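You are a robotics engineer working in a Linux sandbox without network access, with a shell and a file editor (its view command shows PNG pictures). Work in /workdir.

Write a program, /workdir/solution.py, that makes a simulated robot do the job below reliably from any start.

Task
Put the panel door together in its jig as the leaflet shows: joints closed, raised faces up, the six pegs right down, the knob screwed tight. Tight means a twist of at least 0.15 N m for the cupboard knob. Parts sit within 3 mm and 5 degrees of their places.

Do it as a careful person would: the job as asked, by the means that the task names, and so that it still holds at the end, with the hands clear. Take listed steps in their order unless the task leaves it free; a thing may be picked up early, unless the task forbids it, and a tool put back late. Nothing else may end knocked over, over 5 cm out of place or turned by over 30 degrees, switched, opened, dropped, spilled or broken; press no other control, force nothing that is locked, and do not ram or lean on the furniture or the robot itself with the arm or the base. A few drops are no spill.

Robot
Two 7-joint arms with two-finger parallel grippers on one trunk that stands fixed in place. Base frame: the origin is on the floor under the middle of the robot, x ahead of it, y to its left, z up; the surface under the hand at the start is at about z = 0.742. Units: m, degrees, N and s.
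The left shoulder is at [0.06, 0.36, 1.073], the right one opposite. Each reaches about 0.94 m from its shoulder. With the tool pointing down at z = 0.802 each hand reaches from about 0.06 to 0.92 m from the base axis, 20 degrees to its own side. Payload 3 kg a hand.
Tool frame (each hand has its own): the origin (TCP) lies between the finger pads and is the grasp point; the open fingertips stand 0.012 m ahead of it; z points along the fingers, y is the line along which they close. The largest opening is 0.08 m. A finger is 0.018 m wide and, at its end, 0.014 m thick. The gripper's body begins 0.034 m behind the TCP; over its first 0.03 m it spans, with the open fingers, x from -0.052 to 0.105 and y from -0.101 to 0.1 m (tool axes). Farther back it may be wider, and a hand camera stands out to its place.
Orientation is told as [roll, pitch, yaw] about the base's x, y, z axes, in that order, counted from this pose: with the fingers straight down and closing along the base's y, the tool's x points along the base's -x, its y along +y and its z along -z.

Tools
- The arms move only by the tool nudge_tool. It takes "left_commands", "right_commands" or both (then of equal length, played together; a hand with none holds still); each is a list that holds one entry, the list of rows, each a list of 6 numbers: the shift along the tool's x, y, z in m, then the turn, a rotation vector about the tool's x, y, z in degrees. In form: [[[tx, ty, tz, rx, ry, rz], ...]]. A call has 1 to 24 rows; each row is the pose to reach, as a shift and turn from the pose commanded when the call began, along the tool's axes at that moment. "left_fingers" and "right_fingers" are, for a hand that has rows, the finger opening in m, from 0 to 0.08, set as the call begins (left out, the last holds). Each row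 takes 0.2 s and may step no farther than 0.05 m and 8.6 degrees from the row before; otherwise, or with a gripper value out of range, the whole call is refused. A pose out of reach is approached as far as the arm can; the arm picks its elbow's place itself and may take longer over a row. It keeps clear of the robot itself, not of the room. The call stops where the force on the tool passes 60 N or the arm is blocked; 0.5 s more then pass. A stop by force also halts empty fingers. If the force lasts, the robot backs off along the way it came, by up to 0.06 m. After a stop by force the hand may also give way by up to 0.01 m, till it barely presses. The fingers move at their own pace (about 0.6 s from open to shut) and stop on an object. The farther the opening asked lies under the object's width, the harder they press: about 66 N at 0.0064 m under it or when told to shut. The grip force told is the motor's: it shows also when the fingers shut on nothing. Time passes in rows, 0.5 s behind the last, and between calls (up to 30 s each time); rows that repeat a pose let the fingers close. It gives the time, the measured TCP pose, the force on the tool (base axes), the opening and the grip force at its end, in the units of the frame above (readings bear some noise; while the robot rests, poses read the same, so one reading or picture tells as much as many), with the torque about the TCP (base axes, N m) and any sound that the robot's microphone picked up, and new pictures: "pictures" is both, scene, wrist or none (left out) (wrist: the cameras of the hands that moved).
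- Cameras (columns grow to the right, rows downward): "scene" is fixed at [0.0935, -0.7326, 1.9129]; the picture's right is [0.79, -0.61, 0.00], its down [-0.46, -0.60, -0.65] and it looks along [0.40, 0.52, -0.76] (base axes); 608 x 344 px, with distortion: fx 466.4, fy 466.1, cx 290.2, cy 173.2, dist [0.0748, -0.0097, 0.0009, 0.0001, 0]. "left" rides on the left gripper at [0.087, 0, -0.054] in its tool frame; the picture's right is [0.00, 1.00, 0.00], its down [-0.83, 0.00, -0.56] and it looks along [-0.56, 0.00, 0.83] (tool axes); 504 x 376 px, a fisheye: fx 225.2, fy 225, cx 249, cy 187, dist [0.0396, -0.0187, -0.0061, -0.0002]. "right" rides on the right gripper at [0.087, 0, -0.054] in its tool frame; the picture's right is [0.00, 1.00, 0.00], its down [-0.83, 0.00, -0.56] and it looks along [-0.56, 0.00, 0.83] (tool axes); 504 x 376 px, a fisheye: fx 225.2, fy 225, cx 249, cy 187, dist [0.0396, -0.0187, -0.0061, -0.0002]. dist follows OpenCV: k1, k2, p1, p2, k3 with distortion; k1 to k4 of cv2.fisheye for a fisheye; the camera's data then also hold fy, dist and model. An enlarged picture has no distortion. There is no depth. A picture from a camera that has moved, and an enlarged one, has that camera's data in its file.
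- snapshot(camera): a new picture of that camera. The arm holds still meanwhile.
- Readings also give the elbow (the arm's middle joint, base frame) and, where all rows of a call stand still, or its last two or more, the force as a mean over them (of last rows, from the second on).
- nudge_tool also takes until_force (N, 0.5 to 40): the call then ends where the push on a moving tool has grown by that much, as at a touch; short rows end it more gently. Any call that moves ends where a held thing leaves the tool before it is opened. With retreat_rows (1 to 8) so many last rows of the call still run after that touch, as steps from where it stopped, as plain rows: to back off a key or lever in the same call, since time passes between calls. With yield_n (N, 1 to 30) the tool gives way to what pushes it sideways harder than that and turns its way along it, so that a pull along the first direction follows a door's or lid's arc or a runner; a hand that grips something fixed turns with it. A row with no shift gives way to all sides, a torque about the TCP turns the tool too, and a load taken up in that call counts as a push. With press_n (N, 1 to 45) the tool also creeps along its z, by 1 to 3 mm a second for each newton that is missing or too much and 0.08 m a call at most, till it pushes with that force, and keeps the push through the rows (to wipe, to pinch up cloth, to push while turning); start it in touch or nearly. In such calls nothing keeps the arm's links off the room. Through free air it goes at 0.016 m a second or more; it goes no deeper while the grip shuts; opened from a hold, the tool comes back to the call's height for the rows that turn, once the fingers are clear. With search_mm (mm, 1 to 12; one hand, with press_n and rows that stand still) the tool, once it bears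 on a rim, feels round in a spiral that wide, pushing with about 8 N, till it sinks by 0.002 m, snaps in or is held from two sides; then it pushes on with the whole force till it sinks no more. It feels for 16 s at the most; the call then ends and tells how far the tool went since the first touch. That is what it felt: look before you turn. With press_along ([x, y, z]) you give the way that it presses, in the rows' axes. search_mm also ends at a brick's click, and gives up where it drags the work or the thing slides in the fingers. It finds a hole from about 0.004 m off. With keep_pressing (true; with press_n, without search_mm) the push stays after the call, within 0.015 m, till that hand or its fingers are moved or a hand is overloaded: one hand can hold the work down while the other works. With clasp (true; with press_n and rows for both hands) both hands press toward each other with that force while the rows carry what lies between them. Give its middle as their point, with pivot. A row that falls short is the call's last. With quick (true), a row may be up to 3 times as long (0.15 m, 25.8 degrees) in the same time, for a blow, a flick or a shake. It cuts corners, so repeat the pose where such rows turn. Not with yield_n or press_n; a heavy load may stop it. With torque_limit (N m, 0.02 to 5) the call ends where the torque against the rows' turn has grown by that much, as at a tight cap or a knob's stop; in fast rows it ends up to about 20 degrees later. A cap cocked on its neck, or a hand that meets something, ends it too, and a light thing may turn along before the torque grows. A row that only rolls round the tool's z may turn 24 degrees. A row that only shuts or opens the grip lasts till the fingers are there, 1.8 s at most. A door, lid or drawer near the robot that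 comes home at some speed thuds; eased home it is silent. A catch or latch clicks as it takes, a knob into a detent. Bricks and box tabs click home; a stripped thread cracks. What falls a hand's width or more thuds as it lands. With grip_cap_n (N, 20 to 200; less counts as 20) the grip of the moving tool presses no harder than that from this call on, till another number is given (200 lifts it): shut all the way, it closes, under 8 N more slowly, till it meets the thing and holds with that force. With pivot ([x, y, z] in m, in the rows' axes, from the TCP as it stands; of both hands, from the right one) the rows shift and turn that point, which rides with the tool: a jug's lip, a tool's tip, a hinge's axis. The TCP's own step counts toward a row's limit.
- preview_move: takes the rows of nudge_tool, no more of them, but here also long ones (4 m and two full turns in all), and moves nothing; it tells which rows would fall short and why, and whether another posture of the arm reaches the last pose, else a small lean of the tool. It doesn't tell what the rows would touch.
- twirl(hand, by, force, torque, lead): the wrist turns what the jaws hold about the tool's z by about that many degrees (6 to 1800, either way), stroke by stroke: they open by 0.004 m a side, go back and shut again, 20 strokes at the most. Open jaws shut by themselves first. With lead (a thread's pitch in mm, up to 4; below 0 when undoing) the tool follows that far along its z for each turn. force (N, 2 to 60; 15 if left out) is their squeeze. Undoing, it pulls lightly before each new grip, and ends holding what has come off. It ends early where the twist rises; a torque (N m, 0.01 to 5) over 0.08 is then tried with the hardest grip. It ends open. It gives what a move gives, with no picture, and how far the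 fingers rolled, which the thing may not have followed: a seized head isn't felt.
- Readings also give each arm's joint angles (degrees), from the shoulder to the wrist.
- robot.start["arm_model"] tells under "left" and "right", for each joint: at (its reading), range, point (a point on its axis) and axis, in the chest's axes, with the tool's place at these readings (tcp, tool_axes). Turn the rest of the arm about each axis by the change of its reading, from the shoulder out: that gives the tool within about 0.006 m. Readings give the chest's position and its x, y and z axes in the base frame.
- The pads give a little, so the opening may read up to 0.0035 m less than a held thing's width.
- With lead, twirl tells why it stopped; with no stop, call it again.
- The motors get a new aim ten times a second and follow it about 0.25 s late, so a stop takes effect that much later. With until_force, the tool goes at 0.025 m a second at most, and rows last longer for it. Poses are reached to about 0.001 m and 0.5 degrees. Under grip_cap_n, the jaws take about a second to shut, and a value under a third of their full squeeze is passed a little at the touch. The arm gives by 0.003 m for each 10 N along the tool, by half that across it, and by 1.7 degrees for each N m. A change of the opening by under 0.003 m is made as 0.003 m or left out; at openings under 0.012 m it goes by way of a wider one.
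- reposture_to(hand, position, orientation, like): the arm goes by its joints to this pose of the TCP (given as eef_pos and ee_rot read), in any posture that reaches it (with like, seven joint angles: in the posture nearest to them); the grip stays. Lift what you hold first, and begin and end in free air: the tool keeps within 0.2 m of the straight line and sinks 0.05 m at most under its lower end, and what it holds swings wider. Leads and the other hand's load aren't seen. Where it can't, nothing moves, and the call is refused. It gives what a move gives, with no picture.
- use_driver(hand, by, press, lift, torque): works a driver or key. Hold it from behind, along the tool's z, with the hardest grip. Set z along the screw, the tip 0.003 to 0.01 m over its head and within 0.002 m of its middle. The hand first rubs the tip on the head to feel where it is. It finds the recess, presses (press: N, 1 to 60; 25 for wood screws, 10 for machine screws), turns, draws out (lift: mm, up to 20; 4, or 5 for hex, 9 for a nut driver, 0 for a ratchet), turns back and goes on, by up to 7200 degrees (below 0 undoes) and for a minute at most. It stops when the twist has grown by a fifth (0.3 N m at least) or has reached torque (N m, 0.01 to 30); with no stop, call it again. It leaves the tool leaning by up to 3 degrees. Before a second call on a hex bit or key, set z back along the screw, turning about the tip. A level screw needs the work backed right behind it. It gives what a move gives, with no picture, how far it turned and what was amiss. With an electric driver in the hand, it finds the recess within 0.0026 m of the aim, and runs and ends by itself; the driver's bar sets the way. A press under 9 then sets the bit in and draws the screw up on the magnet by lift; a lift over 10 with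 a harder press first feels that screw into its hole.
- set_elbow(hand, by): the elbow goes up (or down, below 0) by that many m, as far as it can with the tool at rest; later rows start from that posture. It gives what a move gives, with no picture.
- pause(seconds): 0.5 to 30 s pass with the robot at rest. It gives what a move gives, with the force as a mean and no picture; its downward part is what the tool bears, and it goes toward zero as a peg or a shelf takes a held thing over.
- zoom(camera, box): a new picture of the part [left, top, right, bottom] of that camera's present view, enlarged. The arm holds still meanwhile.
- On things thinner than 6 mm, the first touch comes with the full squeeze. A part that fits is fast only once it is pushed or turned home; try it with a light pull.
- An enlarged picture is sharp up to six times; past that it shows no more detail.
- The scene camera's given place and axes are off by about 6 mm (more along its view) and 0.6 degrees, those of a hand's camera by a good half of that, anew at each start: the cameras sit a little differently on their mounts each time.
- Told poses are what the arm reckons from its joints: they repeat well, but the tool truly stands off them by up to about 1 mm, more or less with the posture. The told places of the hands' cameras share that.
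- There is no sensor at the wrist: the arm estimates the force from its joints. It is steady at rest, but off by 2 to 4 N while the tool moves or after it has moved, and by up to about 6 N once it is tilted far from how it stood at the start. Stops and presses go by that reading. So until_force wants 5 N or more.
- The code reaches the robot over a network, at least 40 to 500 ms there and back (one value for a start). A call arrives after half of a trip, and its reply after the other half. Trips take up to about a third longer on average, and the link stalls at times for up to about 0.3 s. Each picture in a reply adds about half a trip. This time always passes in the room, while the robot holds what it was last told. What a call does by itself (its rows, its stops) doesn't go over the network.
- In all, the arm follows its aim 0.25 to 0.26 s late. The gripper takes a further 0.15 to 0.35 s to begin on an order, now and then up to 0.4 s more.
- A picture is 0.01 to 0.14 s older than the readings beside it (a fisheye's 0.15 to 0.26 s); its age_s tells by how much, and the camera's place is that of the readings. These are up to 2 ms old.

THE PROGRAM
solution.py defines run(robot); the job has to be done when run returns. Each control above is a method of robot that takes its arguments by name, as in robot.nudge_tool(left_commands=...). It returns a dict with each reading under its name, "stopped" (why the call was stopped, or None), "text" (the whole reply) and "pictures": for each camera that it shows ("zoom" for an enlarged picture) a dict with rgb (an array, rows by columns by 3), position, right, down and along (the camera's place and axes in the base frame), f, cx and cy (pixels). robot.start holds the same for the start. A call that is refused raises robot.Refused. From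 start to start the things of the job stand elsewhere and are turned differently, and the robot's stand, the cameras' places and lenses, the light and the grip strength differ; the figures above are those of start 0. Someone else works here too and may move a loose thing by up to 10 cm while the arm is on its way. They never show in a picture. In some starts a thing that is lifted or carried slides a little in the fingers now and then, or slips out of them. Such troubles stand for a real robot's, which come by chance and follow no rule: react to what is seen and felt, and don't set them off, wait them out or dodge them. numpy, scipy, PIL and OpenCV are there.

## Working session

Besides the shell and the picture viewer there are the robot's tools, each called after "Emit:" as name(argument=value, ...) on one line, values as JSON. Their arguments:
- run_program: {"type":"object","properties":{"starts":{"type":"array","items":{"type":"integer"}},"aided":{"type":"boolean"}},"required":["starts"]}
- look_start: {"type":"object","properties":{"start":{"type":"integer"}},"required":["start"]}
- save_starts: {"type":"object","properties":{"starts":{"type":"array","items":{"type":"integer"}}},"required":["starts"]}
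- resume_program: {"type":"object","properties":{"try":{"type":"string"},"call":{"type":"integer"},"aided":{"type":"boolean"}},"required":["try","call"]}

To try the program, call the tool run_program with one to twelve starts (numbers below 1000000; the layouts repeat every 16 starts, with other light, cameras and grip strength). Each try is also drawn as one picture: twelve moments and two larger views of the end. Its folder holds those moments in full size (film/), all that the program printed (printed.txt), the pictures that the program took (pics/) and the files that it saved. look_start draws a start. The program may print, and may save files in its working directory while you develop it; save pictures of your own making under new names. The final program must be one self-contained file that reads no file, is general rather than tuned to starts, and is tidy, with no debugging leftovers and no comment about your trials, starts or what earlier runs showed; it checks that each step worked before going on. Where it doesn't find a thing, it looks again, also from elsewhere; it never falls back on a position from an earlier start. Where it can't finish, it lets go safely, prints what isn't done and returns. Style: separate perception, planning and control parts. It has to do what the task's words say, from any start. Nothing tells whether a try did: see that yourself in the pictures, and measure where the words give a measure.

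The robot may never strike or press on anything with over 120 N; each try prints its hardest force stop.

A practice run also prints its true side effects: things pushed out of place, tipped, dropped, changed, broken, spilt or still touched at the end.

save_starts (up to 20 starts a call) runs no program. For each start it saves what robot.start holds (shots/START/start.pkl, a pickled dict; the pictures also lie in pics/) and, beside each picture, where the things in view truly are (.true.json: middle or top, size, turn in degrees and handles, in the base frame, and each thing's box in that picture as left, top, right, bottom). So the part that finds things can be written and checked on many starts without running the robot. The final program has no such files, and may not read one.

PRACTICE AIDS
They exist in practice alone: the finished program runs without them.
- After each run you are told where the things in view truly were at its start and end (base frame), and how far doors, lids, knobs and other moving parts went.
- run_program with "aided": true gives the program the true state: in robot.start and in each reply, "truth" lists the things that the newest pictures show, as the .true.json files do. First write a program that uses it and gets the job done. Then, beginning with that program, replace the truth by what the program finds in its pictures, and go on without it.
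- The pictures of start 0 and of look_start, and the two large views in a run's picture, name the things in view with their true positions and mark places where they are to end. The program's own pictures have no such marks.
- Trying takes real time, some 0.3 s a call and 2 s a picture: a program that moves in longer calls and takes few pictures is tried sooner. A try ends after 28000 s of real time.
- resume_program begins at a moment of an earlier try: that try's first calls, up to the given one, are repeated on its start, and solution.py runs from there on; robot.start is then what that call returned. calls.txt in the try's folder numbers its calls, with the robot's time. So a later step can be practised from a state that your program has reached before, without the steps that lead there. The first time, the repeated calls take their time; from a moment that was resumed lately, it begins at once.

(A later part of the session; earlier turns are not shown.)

Emit:
run_program(starts=[0], aided=true)

```text
start 0: the program ran to its end; ended at 886 s after 512 calls; force stops 0; side effects: none; picture: runs/014_start0/film.png
truly, at the start (base frame, m): knob stile middle [0.475, 0.079, 0.769], turned -91.0 degrees; end rail middle [0.653, 0.515, 0.764], turned 83.0 degrees; lock rail middle [0.577, 0.168, 0.764], turned -38.0 degrees; end rail middle [0.54, 0.334, 0.764], turned -116.0 degrees; short raised panel middle [0.718, -0.153, 0.763], turned -91.0 degrees; short raised panel middle [0.59, -0.12, 0.763], turned -47.0 degrees; short muntin middle [0.491, -0.264, 0.764], turned 150.0 degrees; long raised panel middle [0.753, -0.291, 0.763], turned 25.0 degrees; long raised panel middle [0.626, -0.285, 0.763], turned -91.0 degrees; long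 muntin middle [0.599, -0.021, 0.764], turned 167.0 degrees; drawbore peg middle [0.705, 0.421, 0.776], turned -91.0 degrees; drawbore peg middle [0.704, 0.379, 0.776], turned -91.0 degrees; drawbore peg middle [0.703, 0.302, 0.774], turned -112.0 degrees; drawbore peg middle [0.772, 0.495, 0.774], turned 20.0 degrees; drawbore peg middle [0.746, 0.378, 0.776], turned -91.0 degrees; drawbore peg middle [0.77, 0.32, 0.774], turned 125.0 degrees
truly, at the end (base frame, m): knob stile middle [0.475, 0.079, 0.769], turned -91.0 degrees; end rail middle [0.671, -0.054, 0.764], turned 89.0 degrees; lock rail middle [0.673, 0.096, 0.764], turned -91.0 degrees; end rail middle [0.675, 0.206, 0.764], turned -91.0 degrees; short raised panel middle [0.615, 0.049, 0.774], turned -89.0 degrees; short raised panel middle [0.71, 0.152, 0.763], turned 89.0 degrees; short muntin middle [0.675, 0.153, 0.764], turned 89.0 degrees; long raised panel middle [0.753, -0.291, 0.763], turned 25.0 degrees; long raised panel middle [0.708, 0.018, 0.763], turned -91.0 degrees; long muntin middle [0.673, 0.019, 0.764], turned 89.0 degrees; drawbore peg middle [0.705, 0.421, 0.776], turned -91.0 degrees; drawbore peg middle [0.704, 0.379, 0.776], turned -91.0 degrees; drawbore peg middle [0.703, 0.302, 0.774], turned -112.0 degrees; drawbore peg middle [0.772, 0.495, 0.774], turned 20.0 degrees; drawbore peg middle [0.746, 0.378, 0.776], turned -91.0 degrees; drawbore peg middle [0.77, 0.32, 0.774], turned 125.0 degrees
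^^^^^^^^^^^^^^^^^^^^^^^^^^^^^^^^^^^^^^^^^^^^^^^^^^^^^^^^^^^^^^^^^
  File "solution.py", line 1297, in follow
    raise Setback(f"the {self.side} arm did not get where it should: {self.reading['stopped'] or 'out of reach'}")
<run_path>.Setback: the right arm did not get where it should: out of reach

fitted 7 calls 512 sim 886 real 776
```

```bash
cd /workdir; tail -n +24 runs/014_start0/log.txt | cut -c1-330 | head -230
```

```text
[81 121s] LINE_UP lock rail@[-154.7   90.     0. ] yaw 52.7 tilt 0 s0.90 ->(-58,20)
[81 121s]    plan ('left', [0.0, 0.0, 15.0], 'lean', 0, 'open', 58, 'goal', [-90.0, 20.0, 0.0])
[84 157s]    refit lock rail@[-154.6   90.1    0. ] yaw 52.7 tilt 0 s0.92 moved [0.1 0.1 0. ] [ 0.  0. -0.]
[86 162s]    feel False left [0.2 0.8 0. ] F [-0.4 -1.4  3.1]
[91 168s]    in hand [ 0.4  0.3 -0.1] [ 0.1 -0.1 -0. ] 0.66 width 43.3
[93 172s]    feel False left [ 0.3  0.1 -1.4] F [ 2.4 -1.8  2.2]
[99 182s]    refit lock rail@[-90.4  19.7   0. ] yaw -0.3 tilt 0 s0.90 moved [-0.4 -0.3  0. ] [ 0.   0.  -0.3]
[99 182s] PUSH_HOME lock rail@[-90.4  19.7   0. ] yaw -0.3 tilt 0 s0.90 ->(-58,20)
[102 189s]    feel False left [-0.2 -0.2  0. ] F [ 0.1 -0.9  2.7]
[103 192s]    feel True left [ 1.8 -0.2  0.5] F [-1.5 -1.5  0.2]
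[108 196s]    refit lock rail@[-58.   20.3   0. ] yaw -0.0 tilt 0 s0.77 moved [-0.   0.5  0. ] [0.  0.  0.3]
[108 196s] LINE_UP end rail@[-194.8  256.     0. ] yaw -25.0 tilt 0 s0.89 ->(-58,130)
[108 196s]    plan ('left', [0.0, 0.0, 15.0], 'lean', 0, 'open', 50, 'goal', [-90.0, 130.0, 0.0])
[111 201s]    refit end rail@[-194.7  256.     0. ] yaw -25.2 tilt 0 s0.87 moved [0.1 0.  0. ] [ 0.   0.  -0.2]
[113 205s]    feel False left [0.5 0.1 0.2] F [-0.3 -0.4  0.2]
[118 210s]    in hand [-0.4  0.1 -1. ] [-0.  -0.1  0. ] 0.68 width 35.5
[120 214s]    feel False left [-0.1  0.3 -2.3] F [-0.8 -0.8  6.4]
[125 220s]    refit end rail@[-90.5 130.1   0. ] yaw 0.0 tilt 0 s0.91 moved [-0.5  0.1  0. ] [0. 0. 0.]
[125 220s] PUSH_HOME end rail@[-90.5 130.1   0. ] yaw 0.0 tilt 0 s0.91 ->(-58,130)
[128 226s]    feel False left [-0.  -0.4  0.3] F [1.2 0.2 2.4]
[129 229s]    feel True left [ 2.1 -0.3  0.3] F [-0.9 -0.5  0. ]
[134 234s]    refit end rail@[-57.9 130.    0. ] yaw 0.0 tilt 0 s0.73 moved [ 0.1 -0.1  0. ] [ 0.  0. -0.]
[134 234s] PARK long muntin@[-130.   -98.3    0. ] yaw 78.4 tilt 0 s0.92
[134 234s]    plan ('left', [0.0, 0.0, 15.0], 'lean', 0, 'open', 42, 'goal', [-138.0, 210.0, 0.0])
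[137 240s]    refit long muntin@[-130.1  -98.3    0. ] yaw 78.4 tilt 0 s0.82 moved [-0.1  0.   0. ] [ 0.   0.  -0.1]
[139 244s]    feel False left [-0.2  0.6 -0.3] F [-0.6 -1.5  0. ]
[144 250s]    in hand [ 1.4 -0.3 -0.3] [-0.  -0.3  0.2] 0.91 width 26.9
[146 254s]    feel False left [ 0.  -0.3 -1.1] F [-0.1  0.7  3. ]
[148 256s] PARK short panel@[-136.9 -197.4    0. ] yaw 43.8 tilt 0 s0.90
[148 256s]    plan ('right', [0.0, 0.0, 15.0], 'lean', 0, 'open', 69, 'goal', [-138.0, -210.0, 0.0])
[153 270s]    refit short panel@[-137.9 -198.1    0. ] yaw 43.6 tilt 0 s0.88 moved [-1.  -0.7  0. ] [ 0.   0.  -0.2]
[155 275s]    feel False left [0.6 0.3 0.1] F [-0.2 -0.2  1.9]
[160 281s]    in hand [ 1.2  0.  -0.5] [-0.2 -1.2  0.3] 0.75 width 53.8
[162 285s]    feel True left [-0.3 -0.4 -2.4] F [0.  0.2 1.5]
[164 288s] LINE_UP end rail@[-85.3 439.1   0. ] yaw 173.9 tilt 0 s0.86 ->(-58,-130)
[164 288s]    plan ('left', [0.0, 0.0, 15.0], 'lean', 0, 'open', 50, 'goal', [-90.0, -130.0, 0.0])
[169 300s]    refit end rail@[-84.8 439.    0. ] yaw 173.8 tilt 0 s0.84 moved [ 0.5 -0.1  0. ] [ 0.   0.  -0.1]
[171 305s]    feel False left [-0.   0.8 -0.5] F [-0.8 -1.   0.9]
[176 313s]    in hand [-0.3  0.1  0.4] [ 0.2 -0.1 -0.1] 0.82 width 35.5
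[178 316s]    feel False left [ 0.3 -0.  -1. ] F [ 0.9 -2.2  1.7]
[183 322s]    refit end rail@[ -89.9 -129.7    0. ] yaw -179.9 tilt 0 s0.90 moved [0.1 0.3 0. ] [0.  0.  0.1]
[183 322s] PUSH_HOME end rail@[ -89.9 -129.7    0. ] yaw -179.9 tilt 0 s0.90 ->(-58,-130)
[186 329s]    feel False left [-0.1  0.  -0.4] F [ 0.5 -0.8  0.3]
[187 331s]    feel True left [ 2.5 -0.1  0.3] F [-0.6 -1.   1.7]
[192 336s]    refit end rail@[ -58.  -129.8    0. ] yaw 179.9 tilt 0 s0.80 moved [-0.  -0.1  0. ] [ 0.   0.  -0.2]
[192 336s] LINE_UP short panel@[-138. -210.    0.] yaw 90.0 tilt 0 s0.88 ->(-22,77)
[192 336s]    plan ('right', [0.0, 0.0, 15.0], 'lean', 0, 'open', 69, 'goal', [-175.0, 77.3, 0.0])
[197 350s]    refit short panel@[-139.2 -209.3    0. ] yaw 90.2 tilt 0 s0.93 moved [-1.2  0.7  0. ] [0.  0.  0.2]
[199 355s]    feel False left [0.3 0.1 0.4] F [-0.1  0.6  1.5]
[204 362s]    in hand [ 1.3  0.1 -1.1] [ 0.1 -1.6  0.3] 0.69 width 53.4
[206 366s]    feel True left [ 0.4 -0.2 -2.5] F [ 0.  -0.6  1.8]
[211 372s]    refit short panel@[-175.1   79.7    0. ] yaw -179.4 tilt 0 s0.95 moved [-0.1  2.3  0. ] [0.  0.  0.6]
[211 372s] LINE_UP short panel@[-175.1   79.7    0. ] yaw -179.4 tilt 0 s0.95 ->(-22,77)
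[211 372s]    plan ('left', [0.0, 0.0, 15.0], 'lean', 0, 'open', 69, 'goal', [-175.0, 77.2, 0.0])
[216 388s]    refit short panel@[-175.    79.6    0. ] yaw -179.4 tilt 0 s0.92 moved [ 0.2 -0.   0. ] [ 0.  0. -0.]
[218 392s]    feel False left [ 0.6  0.2 -0.1] F [ 1.1 -2.1  1.3]
[223 397s]    in hand [ 1.8  0.3 -0.4] [ 0.  -1.3 -0.1] 0.76 width 53.4
[225 400s]    feel False left [-0.2  0.  -2. ] F [-0.5 -1.5  6.4]
[230 408s]    refit short panel@[-175.4   75.6    0. ] yaw 179.9 tilt 0 s0.95 moved [-0.4 -1.6  0. ] [ 0.   0.  -0.1]
[230 408s] LINE_UP short panel@[-175.4   75.6    0. ] yaw 179.9 tilt 0 s0.95 ->(-22,77)
[230 408s]    plan ('left', [0.0, 0.0, 15.0], 'lean', 0, 'open', 69, 'goal', [-175.0, 77.3, 0.0])
[233 414s]    refit short panel@[-175.1   75.1    0. ] yaw 179.9 tilt 0 s0.94 moved [ 0.3 -0.5  0. ] [ 0.   0.  -0.1]
[235 418s]    feel False left [0.2 0.5 0.9] F [ 0.2 -0.3  1.9]
[240 423s]    in hand [ 1.6  0.6 -1.4] [ 0.  -1.6 -0.1] 0.76 width 53.4
[242 427s]    feel True left [ 0.8 -0.1 -2.1] F [1.6 0.4 1.3]
[247 434s]    refit long muntin@[-137.9  211.5    0. ] yaw 90.2 tilt 0 s0.87 moved [0.1 1.5 0. ] [0.  0.  0.2]
[247 434s]    refit short panel@[-176.4   75.8    0. ] yaw 179.9 tilt 0 s0.96 moved [-1.4 -1.5  0. ] [ 0.   0.  -0.1]
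[247 434s] LINE_UP short panel@[-176.4   75.8    0. ] yaw 179.9 tilt 0 s0.96 ->(-22,77)
[247 434s]    plan ('left', [0.0, 0.0, 15.0], 'lean', 0, 'open', 69, 'goal', [-175.0, 77.4, 0.0])
[250 440s]    refit short panel@[-176.2   75.5    0. ] yaw 179.8 tilt 0 s0.90 moved [ 0.2 -0.3  0. ] [ 0.   0.  -0.1]
[252 444s]    feel False left [-0.5  0.4  0.5] F [0.8 0.1 1.4]
[257 449s]    in hand [ 1.9  0.4 -1.2] [-0.2 -1.4  0.1] 0.78 width 53.4
[259 453s]    feel True left [ 0.4  0.1 -2.8] F [-1.7 -0.7  2.2]
[264 460s]    refit short panel@[-176.    75.5    0. ] yaw 179.9 tilt 0 s0.96 moved [-1.  -1.9  0. ] [ 0.   0.  -0.1]
[264 460s] LINE_UP short panel@[-176.    75.5    0. ] yaw 179.9 tilt 0 s0.96 ->(-22,77)
[264 460s]    plan ('left', [0.0, 0.0, 15.0], 'lean', 0, 'open', 69, 'goal', [-175.0, 77.4, 0.0])
[267 466s]    refit short panel@[-175.7   75.     0. ] yaw 179.9 tilt 0 s0.93 moved [ 0.3 -0.5  0. ] [ 0.  0. -0.]
[269 471s]    feel False left [-0.3 -0.   0.3] F [ 2.  -0.7  0.7]
[274 475s]    in hand [ 1.6  0.2 -1.3] [-0.1 -1.1  0. ] 0.78 width 53.4
[276 479s]    feel False left [-0.2  0.1 -2.3] F [-3.1  1.5  7.2]
[281 486s]    refit short panel@[-175.1   76.     0. ] yaw 179.9 tilt 0 s0.96 moved [-0.1 -1.4  0. ] [ 0.   0.  -0.1]
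[281 486s] LINE_UP short panel@[-175.1   76.     0. ] yaw 179.9 tilt 0 s0.96 ->(-22,77)
[281 486s]    plan ('left', [0.0, 0.0, 15.0], 'lean', 0, 'open', 69, 'goal', [-175.0, 77.3, 0.0])
[284 492s]    refit short panel@[-174.8   75.5    0. ] yaw 179.9 tilt 0 s0.94 moved [ 0.3 -0.5  0. ] [ 0.  0. -0.]
[286 497s]    feel False left [0.3 0.3 0.5] F [-0.3 -2.   1.7]
[291 501s]    in hand [ 1.8  0.4 -1.4] [ 0.1 -1.3  0. ] 0.78 width 53.4
[293 505s]    feel True left [-0.2  0.2 -2.3] F [ 1.3 -1.6  1.3]
[298 513s]    refit short panel@[-175.4   75.5    0. ] yaw 179.9 tilt 0 s0.95 moved [-0.4 -1.8  0. ] [ 0.   0.  -0.1]
[298 513s] LINE_UP short panel@[-175.4   75.5    0. ] yaw 179.9 tilt 0 s0.95 ->(-22,77)
[298 513s]    plan ('left', [0.0, 0.0, 15.0], 'lean', 0, 'open', 69, 'goal', [-175.0, 77.3, 0.0])
[301 518s]    refit short panel@[-175.    75.5    0. ] yaw 179.9 tilt 0 s0.87 moved [ 0.4 -0.1  0. ] [ 0.  0. -0.]
[303 523s]    feel False left [0.1 0.2 0.7] F [ 0.7 -1.7  0.1]
[308 528s]    in hand [ 1.7 -0.  -1.4] [ 0.2 -1.2 -0.2] 0.78 width 53.4
[310 531s]    feel True left [ 0.  -0.2 -2.7] F [ 0.6 -0.7  2.7]
[315 539s]    refit short panel@[-175.1   75.8    0. ] yaw -179.9 tilt 0 s0.96 moved [-0.1 -1.5  0. ] [0.  0.  0.1]
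[315 539s] LINE_UP short panel@[-175.1   75.8    0. ] yaw -179.9 tilt 0 s0.96 ->(-22,77)
[315 539s]    plan ('left', [0.0, 0.0, 15.0], 'lean', 0, 'open', 69, 'goal', [-175.0, 77.3, 0.0])
[318 544s]    refit short panel@[-174.9   75.5    0. ] yaw 180.0 tilt 0 s0.90 moved [ 0.2 -0.4  0. ] [ 0.   0.  -0.1]
[320 549s]    feel False left [-0.3 -0.   0.5] F [1.  0.  1.7]
[325 554s]    in hand [ 1.7  0.3 -1.1] [-0.  -1.2 -0. ] 0.77 width 53.4
[327 557s]    feel True left [ 0.9  0.2 -2.3] F [ 1.9 -0.8  2.9]
[332 565s]    refit short panel@[-175.8   75.6    0. ] yaw 179.7 tilt 0 s0.95 moved [-0.8 -1.7  0. ] [ 0.   0.  -0.3]
[332 565s] LINE_UP short panel@[-175.8   75.6    0. ] yaw 179.7 tilt 0 s0.95 ->(-22,77)
[332 565s]    plan ('left', [0.0, 0.0, 15.0], 'lean', 0, 'open', 69, 'goal', [-175.0, 77.3, 0.0])
[335 570s]    refit short panel@[-175.7   74.9    0. ] yaw 179.6 tilt 0 s0.90 moved [ 0.  -0.7  0. ] [ 0.  0. -0.]
[337 575s]    feel False left [-0.1 -0.1  0.1] F [ 0.7 -1.3  1. ]
[342 580s]    in hand [ 1.5  0.2 -0.8] [-0.  -1.4 -0. ] 0.77 width 53.4
[344 583s]    feel True left [ 0.2 -0.1 -2.3] F [-0.3 -1.1  1.3]
[349 591s]    refit short panel@[-175.2   76.4    0. ] yaw -179.8 tilt 0 s0.96 moved [-0.2 -0.9  0. ] [0.  0.  0.2]
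[349 591s] PUSH_HOME short panel@[-175.2   76.4    0. ] yaw -179.8 tilt 0 s0.96 ->(-22,77)
[352 597s]    feel False left [-0.5 -0.3 -0.4] F [ 0.1 -1.  -0.3]
[353 605s]    feel True left [ 2.1 -0.2  1. ] F [-1.9 -2.2  0.2]
[358 609s]    refit short panel@[-21.   75.1   0. ] yaw -179.7 tilt 0 s0.97 moved [ 1.  -1.4  0. ] [0.  0.  0.1]
[358 609s] LINE_UP long panel@[ -97.8 -362.4    0. ] yaw -0.0 tilt 0 s0.91 ->(-22,-57)
[358 609s]    plan ('right', [0.0, 0.0, 15.0], 'lean', 0, 'open', 69, 'goal', [-175.0, -57.0, 0.0])
[362 621s]    refit long panel@[ -99.5 -362.6    0. ] yaw -0.1 tilt 0 s0.93 moved [-1.7 -0.1  0. ] [ 0.  0. -0.]
[364 626s]    feel False left [ 0.9 -0.3  1.1] F [1.3 0.8 2.9]
[367 630s]     nudge_tool right {} F [ 0.  -1.6  0.9] stopped in row 1 (right hand): the held thing left the tool; the commanded pose is now the measured one
[367 630s] SETBACK the right arm did not get where it should: stopped in row 1 (right hand): the held thing left the tool; the commanded pose is now the measured one
[369 632s] FIND AGAIN ['long panel']
[381 644s]    found long panel@[-103.1 -362.1    0. ] yaw -1.2 tilt 0 s0.94 
[381 644s] LINE_UP long panel@[-103.1 -362.1    0. ] yaw -1.2 tilt 0 s0.94 ->(-22,-57)
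[381 644s]    plan ('right', [0.0, 0.0, 15.0], 'lean', 0, 'open', 69, 'goal', [-175.0, -57.0, 0.0])
[384 651s]    refit long panel@[-103.4 -362.7    0. ] yaw -1.2 tilt 0 s0.93 moved [-0.3 -0.6  0. ] [0. 0. 0.]
[386 655s]    feel False left [-0.2 -0.4  0.1] F [-1.7  0.6  3.3]
[391 661s]    in hand [ 0.7  0.1 -0.2] [-0.3 -0.6 -0.1] 0.84 width 53.8
[393 665s]    feel False left [-0.2 -0.1 -1.1] F [ 0.8 -0.6  4.6]
[398 672s]    refit short panel@[-20.7  77.1   0. ] yaw -179.9 tilt 0 s0.97 moved [0.3 2.1 0. ] [ 0.   0.  -0.2]
[398 672s]    refit long panel@[-173.6  -55.4    0. ] yaw 0.2 tilt 0 s0.95 moved [1.4 1.6 0. ] [0.  0.  0.2]
[398 672s] LINE_UP long panel@[-173.6  -55.4    0. ] yaw 0.2 tilt 0 s0.95 ->(-22,-57)
[398 672s]    plan ('left', [0.0, 0.0, 15.0], 'lean', 0, 'open', 69, 'goal', [-175.0, -57.0, 0.0])
[403 686s]    refit long panel@[-173.4  -55.2    0. ] yaw 0.2 tilt 0 s0.94 moved [0.2 0.2 0. ] [ 0.  0. -0.]
[405 690s]    feel False left [-0.5 -0.2 -0.1] F [0.3 0.1 3. ]
[410 695s]    in hand [ 0.6  0.  -0.9] [ 0.3 -0.5 -0.2] 0.83 width 53.8
[412 699s]    feel False left [-1.   0.5 -2. ] F [-1.4 -0.7  6. ]
[417 706s]    refit long panel@[-174.5  -58.6    0. ] yaw 0.2 tilt 0 s0.96 moved [ 0.5 -1.6  0. ] [0.  0.  0.2]
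[417 706s] LINE_UP long panel@[-174.5  -58.6    0. ] yaw 0.2 tilt 0 s0.96 ->(-22,-57)
[417 706s]    plan ('left', [0.0, 0.0, 15.0], 'lean', 0, 'open', 69, 'goal', [-175.0, -57.1, 0.0])
[420 712s]    refit long panel@[-174.3  -58.9    0. ] yaw 0.2 tilt 0 s0.93 moved [ 0.3 -0.2  0. ] [ 0.  0. -0.]
[422 717s]    feel False left [ 0.4 -0.1  0. ] F [-0.1 -1.1  3.9]
[427 721s]    in hand [ 0.8  0.1 -0.5] [ 0.5 -0.8  0.1] 0.84 width 53.8
[429 725s]    feel False left [-0.2  0.1 -1.6] F [-1.6 -1.5  2.8]
[434 732s]    refit long panel@[-174.5  -58.2    0. ] yaw 0.2 tilt 0 s0.96 moved [ 0.5 -1.1  0. ] [0.  0.  0.2]
[434 732s] PUSH_HOME long panel@[-174.5  -58.2    0. ] yaw 0.2 tilt 0 s0.96 ->(-22,-57)
[437 739s]    feel False left [0.2 0.2 0. ] F [2.2 1.3 1.2]
[438 747s]    feel True left [ 2.3 -0.4  0.8] F [-1.7 -1.7  0.9]
[443 752s]    refit long panel@[-21.2 -57.4   0. ] yaw 0.1 tilt 0 s0.96 moved [0.8 0.8 0. ] [ 0.  0. -0.]
[443 752s] LINE_UP long muntin@[-137.9  211.5    0. ] yaw 90.2 tilt 0 s0.87 ->(-58,-57)
[443 752s]    plan ('left', [0.0, 0.0, 15.0], 'lean', 0, 'open', 42, 'goal', [-162.0, -57.5, 0.0])
[446 756s]    refit long muntin@[-137.4  211.     0. ] yaw 90.1 tilt 0 s0.93 moved [ 0.5 -0.5  0. ] [ 0.   0.  -0.1]
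[448 761s]    feel False left [-0.5 -0.2  0.3] F [-0.5 -0.7  2.6]
[453 767s]    in hand [ 0.8  0.3 -0.9] [ 0.  -0.2 -0.2] 0.88 width 27.3
[455 771s]    feel False left [-0.4  0.6 -1.9] F [0.8 0.  7.1]
[460 778s]    refit long muntin@[-162.4  -57.9    0. ] yaw -0.3 tilt 0 s0.90 moved [-0.4 -0.5  0. ] [ 0.   0.  -0.3]
[460 778s] PUSH_HOME long muntin@[-162.4  -57.9    0. ] yaw -0.3 tilt 0 s0.90 ->(-58,-57)
[463 785s]    feel False left [-0.2 -0.3  0.1] F [ 0.  -1.2  2. ]
[464 790s]    feel True left [ 1.9 -0.2  0.3] F [-1.4 -1.3 -1.1]
[469 795s]    refit long panel@[-21.2 -57.4   0. ] yaw 0.1 tilt 0 s0.00 moved [0. 0. 0.] [0. 0. 0.]
[469 795s]    refit long muntin@[-57.  -58.6   0. ] yaw 0.2 tilt 0 s0.74 moved [ 1.  -0.7  0. ] [0.  0.  0.5]
[469 795s] LINE_UP short muntin@[-234.  -343.4    0. ] yaw 61.0 tilt 0 s0.84 ->(-58,77)
[469 795s]    plan ('right', [0.0, 0.0, 15.0], 'lean', 0, 'open', 42, 'goal', [-162.0, 76.9, 0.0])
[475 812s]    refit short muntin@[-235.1 -343.3    0. ] yaw 60.9 tilt 0 s0.85 moved [-1.2  0.2  0. ] [ 0.   0.  -0.1]
[477 816s]    feel False left [-0.2  0.4  0.1] F [0.4 0.7 3.1]
[482 823s]    in hand [-0.9  0.  -0.1] [-0.1 -0.3 -0.2] 0.77 width 26.9
[484 826s]    feel False left [-0.6  0.2 -1.2] F [0.  0.3 6.8]
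[489 833s]    refit short panel@[-20.6  76.2   0. ] yaw -179.8 tilt 0 s0.98 moved [ 0.4 -1.1  0. ] [0. 0. 0.]
[489 833s]    refit long panel@[-21.2 -57.4   0. ] yaw 0.1 tilt 0 s0.00 moved [0. 0. 0.] [0. 0. 0.]
[489 833s]    refit long muntin@[-56.8 -56.2   0. ] yaw 0.2 tilt 0 s0.76 moved [0.3 2.4 0. ] [ 0.  0. -0.]
[489 833s]    refit short muntin@[-160.8   77.5    0. ] yaw -0.1 tilt 0 s0.90 moved [1.2 0.6 0. ] [ 0.   0.  -0.1]
[489 833s] PUSH_HOME short muntin@[-160.8   77.5    0. ] yaw -0.1 tilt 0 s0.90 ->(-58,77)
[494 850s]    feel False left [ 0.1  0.4 -0.8] F [ 0.6 -1.7  2.5]
[495 855s]    feel False left [ 1.2 -0.4  0.2] F [-4.8 -0.6  2.5]
[500 860s]    refit short panel@[-20.6  76.2   0. ] yaw -179.8 tilt 0 s0.00 moved [0. 0. 0.] [0. 0. 0.]
[500 860s]    refit long panel@[-21.2 -57.4   0. ] yaw 0.1 tilt 0 s0.00 moved [0. 0. 0.] [0. 0. 0.]
[500 860s]    refit short muntin@[-56.9  77.9   0. ] yaw 0.0 tilt 0 s0.72 moved [1.1 0.4 0. ] [0.  0.  0.2]
[500 860s] LINE_UP short panel@[  -7.9 -228.5    0. ] yaw 0.1 tilt 0 s0.91 ->(-94,77)
[500 860s]    plan ('right', [0.0, 0.0, 15.0], 'lean', 0, 'open', 69, 'goal', [-175.0, 77.3, 0.0])
[504 871s]    refit short panel@[  -9.3 -228.4    0. ] yaw -0.1 tilt 0 s0.86 moved [-1.4  0.1  0. ] [ 0.   0.  -0.1]
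[506 876s]    feel False left [0.4 0.3 1. ] F [ 0.4 -0.2  2.3]
[509 881s]     nudge_tool right {} F [-0.9 -0.4  0.6] right hand out of reach, approached as far as the arm can: row 7 (row 7: joint 1, 2 at its end (1 is at the shoulder); short by 0.039 m and 0.0 degrees)
[509 881s] SETBACK the right arm did not get where it should: out of reach
[511 884s] FIND AGAIN ['short panel']
[512 886s]     nudge_tool right {} F [-0.9  0.6  1.2] right hand out of reach, approached as far as the arm can: row 4 (row 4: joint 1 at its end (1 is at the shoulder); short by 0.029 m and 0.0 degrees)
[512 886s] SETBACK the right arm did not get where it should: out of reach
[512 886s] Traceback (most recent call last):
  File "solution.py", line 1689, in run
    fitter.advance(places)
    ~~~~~~~~~~~~~~^^^^^^^^
  File "solution.py", line 1747, in g
    out = f(*a, **k)
  File "solution.py", line 1514, in advance
    self.line_up(thing, place)
    ~~~~~~~~~~~~^^^^^^^^^^^^^^
  File "solution.py", line 1747, in g
    out = f(*a, **k)
  File "solution.py", line 1610, in line_up
    self.move(thing, alike(thing.shape, self.jig.at(place.start, self.lane(place), yaw=place.yaw)))
    ~~~~~~~~~^^^^^^^^^^^^^^^^^^^^^^^^^^^^^^^^^^^^^^^^^^^^^^^^^^^^^^^^^^^^^^^^^^^^^^^^^^^^^^^^^^^^^^
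  File "solution.py", line 1582, in move
    self.bring(transfer, 27 * MM)
    ~~~~~~~~~~^^^^^^^^^^^^^^^^^^^
  File "solution.py", line 1565, in bring
    arm = self.hands.go(transfer.reach, shifted(transfer.goal @ transfer.grasp.pose, UP * height))
  File "solution.py", line 1358, in go
    self.travel(self.arm, goal, opening)
    ~~~~~~~~~~~^^^^^^^^^^^^^^^^^^^^^^^^^
  File "solution.py", line 1347, in travel
    arm.follow(plan_route(arm.reach, arm.aim, goal, self.room, widest, arm.load) + [goal], opening)
    ~~~~~~~~~~^^^^^^^^^^^^^^^^^^^^^^^^^^^^^^^^^^^^^^^^^^^^^^^^^^^^^^^^^^^^^^^^^^^^^^^^^^^^^^^^^^^^^
  File "solution.py", line 1297, in follow
    raise Setback(f"the {self.side} arm did not get where it should: {self.reading['stopped'] or 'out of reach'}")
<run_path>.Setback: the right arm did not get where it should: out of reach

During handling of the above exception, another exception occurred:

Traceback (most recent call last):
  File "solution.py", line 1791, in run
    try: (EXPERIMENT or _run)(r)
         ~~~~~~~~~~~~~~~~~~~~^^^
  File "solution.py", line 1694, in run
    fitter.recover(setback)
    ~~~~~~~~~~~~~~^^^^^^^^^
  File "solution.py", line 1598, in recover
    self.scout.find_again([arm.pose[:3, 3]])
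    ~~~~~~~~~~~~~~~~~~~~~^^^^^^^^^^^^^^^^^^^
  File "solution.py", line 1747, in g
    out = f(*a, **k)
  File "solution.py", line 1455, in find_again
    views = search(where)
  File "solution.py", line 1446, in look_round
```

```bash
cd /workdir && ls && wc -l src/*.py && cat build.py dev.py
```

```text
base0.py
build.py
camlib.py
collect.py
crop.py
data
dev.py
meas.py
mont.py
o1.txt
o2.txt
off.py
par.sh
pics
runs
rv.py
shots
show.py
solution.py
src
start0
t1.py
t10.py
t11.py
t12.py
t13.py
t14.py
t15.py
t16.py
t17.py
t18.py
t2.py
t3.py
t4.py
t5.py
t6.py
t7.py
t8.py
t9.py
x1.py
  381 src/a_model.py
  179 src/b_fit.py
  272 src/c_find.py
  129 src/d_bench.py
  266 src/e_plan.py
  146 src/f_control.py
  322 src/g_job.py
 1695 total
"""build.py final | build.py dev [stop=N] [maxt=S] [resume=RUN:CALL] [exp=file] [v=1]"""
import sys,glob,pickle
src=''.join(open(f).read() for f in sorted(glob.glob('/workdir/src/*.py')))
def stream(f):
    with open(f,'rb') as fh:
        while True:
            try: yield pickle.load(fh)
            except EOFError: return
if sys.argv[1]=='dev':
    o=dict(a.split('=') for a in sys.argv[2:]); res=None; n=0
    if 'resume' in o:
        r,n=o['resume'].split(':'); n=int(n); S=dict(stream(glob.glob(f'/workdir/runs/{r}*/states.pkl')[0]))
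        assert n in S,list(S); res=pickle.dumps(S[n])
    src+=f"\nSTOP_AFTER={o.get('stop',99)}\nMAX_T={o.get('maxt',4000)}\nVERBOSE={o.get('v',0)}\nRESUME={res!r}\nRESUME_N={n}\nEXPERIMENT=None\n"+open('/workdir/dev.py').read()
    if 'exp' in o: src+=open(o['exp']).read()
compile(src,'solution.py','exec'); open('/workdir/solution.py','w').write(src)


# ---------------------------------------------------------------- development harness (not in the final program)
import pickle as _pk, time as _tm, traceback as _tb, os as _os
np.set_printoptions(precision=1, suppress=True, linewidth=200)
_SH = {x.name: x for x in (*STILES, *RAILS, *PANELS, *MUNTINS, *TURNED)}
_G = dict(n=0, t=0.0, hands=None, log=None)
def L(*a):
    if _G['log'] is None: _G['log'] = open('log.txt', 'w')
    print(f"[{_G['n']} {_G['t']:.0f}s]", *a, file=_G['log'], flush=True)
class _Stop(BaseException): pass
class _Rob:
    def __init__(s, r): s._r = r; s.start = dict(r.start); s.Refused = r.Refused
    def __getattr__(s, k):
        f = getattr(s._r, k)
        def g(**kw):
            _G['n'] += 1
            try: out = f(**kw)
            except s.Refused as e: L('REFUSED', k, e); raise
            _G['t'] = out.get('time_s', _G['t'])
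            if k in ('snapshot', 'zoom'):
                arm = [a for a in _G['hands'].arms if a.side == kw['camera']][0]
                p = dict(list(out['pictures'].values())[0]); p['rgb'] = cv2.imencode('.jpg', np.asarray(p['rgb'])[..., ::-1], [cv2.IMWRITE_JPEG_QUALITY, 97, cv2.IMWRITE_JPEG_SAMPLING_FACTOR, 0x111111])[1]
                with open('views.pkl', 'ab') as fh: _pk.dump((_G['n'], arm.side, p, arm.pose, arm.opening, arm.camera.correction), fh)
            else:
                notes = [l for l in out['text'].split('\n') if l and not l.startswith(('left_', 'right_', 'time_s', 'chest', 'truth', 'left joints allow', 'right joints allow'))]
                side = kw.get('hand') or ('left' if 'left_commands' in kw else 'right')
                if (out['stopped'] and 'as much as was asked' not in out['text']) or k != 'nudge_tool' or 'press_n' in kw or 'reach' in out['text'] or 'sound' in out['text'] or VERBOSE:
                    L('   ', k, side, {a: b for a, b in kw.items() if 'commands' not in a and a != 'press_along'}, 'F', np.array(out.get(side + '_wrist_force', 0)), ' | '.join(notes)[:420])
            if _G['t'] > MAX_T: raise _Stop()
            return out
        return g
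def _where(t):
    j = _G['hands'].bench.jig
    return f"{t.shape.name}@{j.local(t.pose[:3, 3])} yaw {wrapped(heading(t.pose[:3, 0]) - heading(j.inward)):.1f} tilt {t.tilt:.0f} s{t.score:.2f}"
def _fmt(a):
    if isinstance(a, Thing): return _where(a)
    if isinstance(a, Place): return f"->({a.x},{a.y})"
    if isinstance(a, Arm): return a.side
    return ''
def _wrap(cls, name, before=None, after=None):
    f = getattr(cls, name) if cls else globals()[name]
    def g(*a, **k):
        if before: before(*a, **k)
        out = f(*a, **k)
        if after: after(out, *a, **k)
        return out
    if cls: setattr(cls, name, g)
    else: globals()[name] = g
def _save(fitter, places):
    b = fitter.bench; d = lambda t: (t.shape.name, t.pose, t.sides_known)
    st = dict(jig=b.jig.pose, hinge=b.hinge.pose, loose=[d(t) for t in b.loose], fitted={PLACES.index(p): d(t) for p, t in b.fitted.items()},
              cams={a.side: (a.camera.correction, a.lens) for a in fitter.hands.arms}, order=[a.side for a in fitter.hands.arms], model=fitter.hands.arm.robot.start['arm_model'])
    with open('states.pkl', 'ab') as fh: _pk.dump((_G['n'], st), fh)
    if len(b.fitted) >= STOP_AFTER: raise _Stop()
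_wrap(Fitter, 'advance', _save)
for _n in ('park', 'line_up', 'push_home', 'drive_peg', 'screw_knob', 'topple', 'withdraw', 'straighten', 'hand_over'):
    if hasattr(Fitter, _n): _wrap(Fitter, _n, lambda s, *a, _n=_n, **k: L(_n.upper(), *map(_fmt, a)))
_wrap(Scout, 'find_groove', lambda s, *a: L('GROOVE', *map(_fmt, a)))
_wrap(Scout, 'find_again', lambda s, *a: L('FIND AGAIN', [x.name for x in s.hands.bench.missing()]))
_wrap(Hands, '__init__', after=lambda o, s, r: _G.update(hands=s))
_wrap(None, 'calibrate', after=lambda o, c, t, v: L('calibrated', round(o, 2), c.correction[:3] / MM, (c.correction[3:] / DEG).round(2).tolist(), _where(t)))
_wrap(Bench, 'refine_camera', after=lambda o, s, c, v: L('refined', c.correction[:3] / MM, (c.correction[3:] / DEG).round(2).tolist()))
_wrap(Bench, 'refit_jig', after=lambda o, s, v: L('jig', round(o, 2), s.jig.pose[:3, 3] / MM, round(heading(s.jig.inward), 2)))
_wrap(Bench, 'find_missing', lambda s, v: _G.update(old=list(s.loose)), lambda o, s, v: [L('   found', _where(t), '' if t.sides_known else 'groove?') for t in s.loose if t not in _G['old']])
_wrap(None, 'plan_transfer', after=lambda o, b, r, t, *a, **k: L('   plan', o and (o.reach.side, (o.grasp.pose[:3, 3] / MM).round().tolist(), 'lean', round(angle_between(o.grasp.pose[:3, 2], -UP) * -np.sign(o.grasp.pose[2, 0])), 'open', round(o.opening / MM), 'goal', b.jig.local(o.goal[:3, 3]).round(1).tolist())))
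def _d(a, b, R): return f"{(R.T @ (a[:3, 3] - b[:3, 3])) / MM} {R.T @ turn_vector(a[:3, :3] @ b[:3, :3].T) / DEG}"
_wrap(None, 'refit_in_hand', after=lambda o, t, tool, *a: L('   in hand', _d(o.pose, t.pose, tool[:3, :3]), round(o.score, 2), 'width', round(_G['hands'].arm.opening / MM, 1)))
_wrap(Bench, 'refit', lambda s, t, *a, **k: _G.update(p=t.pose), lambda o, s, t, *a, **k: (t in s.loose or not o or np.abs(t.pose - _G['p'])[:3, 3].max() > 0.7 * MM) and L('   refit', _where(t), 'moved', _d(t.pose, _G['p'], s.jig.pose[:3, :3])))
_wrap(Arm, 'feel', after=lambda o, s, goal, *a, **k: L('   feel', o, 'left', (_G['hands'].bench.jig.pose[:3, :3].T @ (goal - s.pose)[:3, 3]) / MM, 'F', s.read('wrist_force')))
Setback.__init__ = lambda s, m, *a: (L('SETBACK', m), Exception.__init__(s, m, *a))[1]
_run = run
def run(robot):
    r = _Rob(robot); t0 = _tm.time()
    if RESUME:
        st = _pk.loads(RESUME)
        r.start['arm_model'] = st['model']
        r.start.update(robot.pause(seconds=0.5)); _G['n'] = RESUME_N + 1
        r.start['pictures'] = {h: {'position': np.zeros(3)} for h in ('left', 'right')}
        def stock(s):
            def mk(d):
                t = Thing(_SH[d[0]], d[1]); t.sides_known = d[2]; return t
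            b = s.hands.bench = Bench(Jig(st['jig'])); b.hinge.pose = st['hinge']
            b.loose = [mk(d) for d in st['loose']]; b.fitted = {PLACES[i]: mk(d) for i, d in st['fitted'].items()}
            for a in s.hands.arms: a.camera.correction, a.lens = st['cams'][a.side]
            s.hands.arms.sort(key=lambda a: st['order'].index(a.side))
            return b
        Scout.take_stock = stock
    try: (EXPERIMENT or _run)(r)
    except _Stop: print('stopped early')
    except Exception: L(_tb.format_exc()); print(_tb.format_exc()[-300:])
    b = _G['hands'].bench
    print('fitted', b and len(b.fitted), 'calls', _G['n'], 'sim', round(_G['t']), 'real', round(_tm.time() - t0))
```

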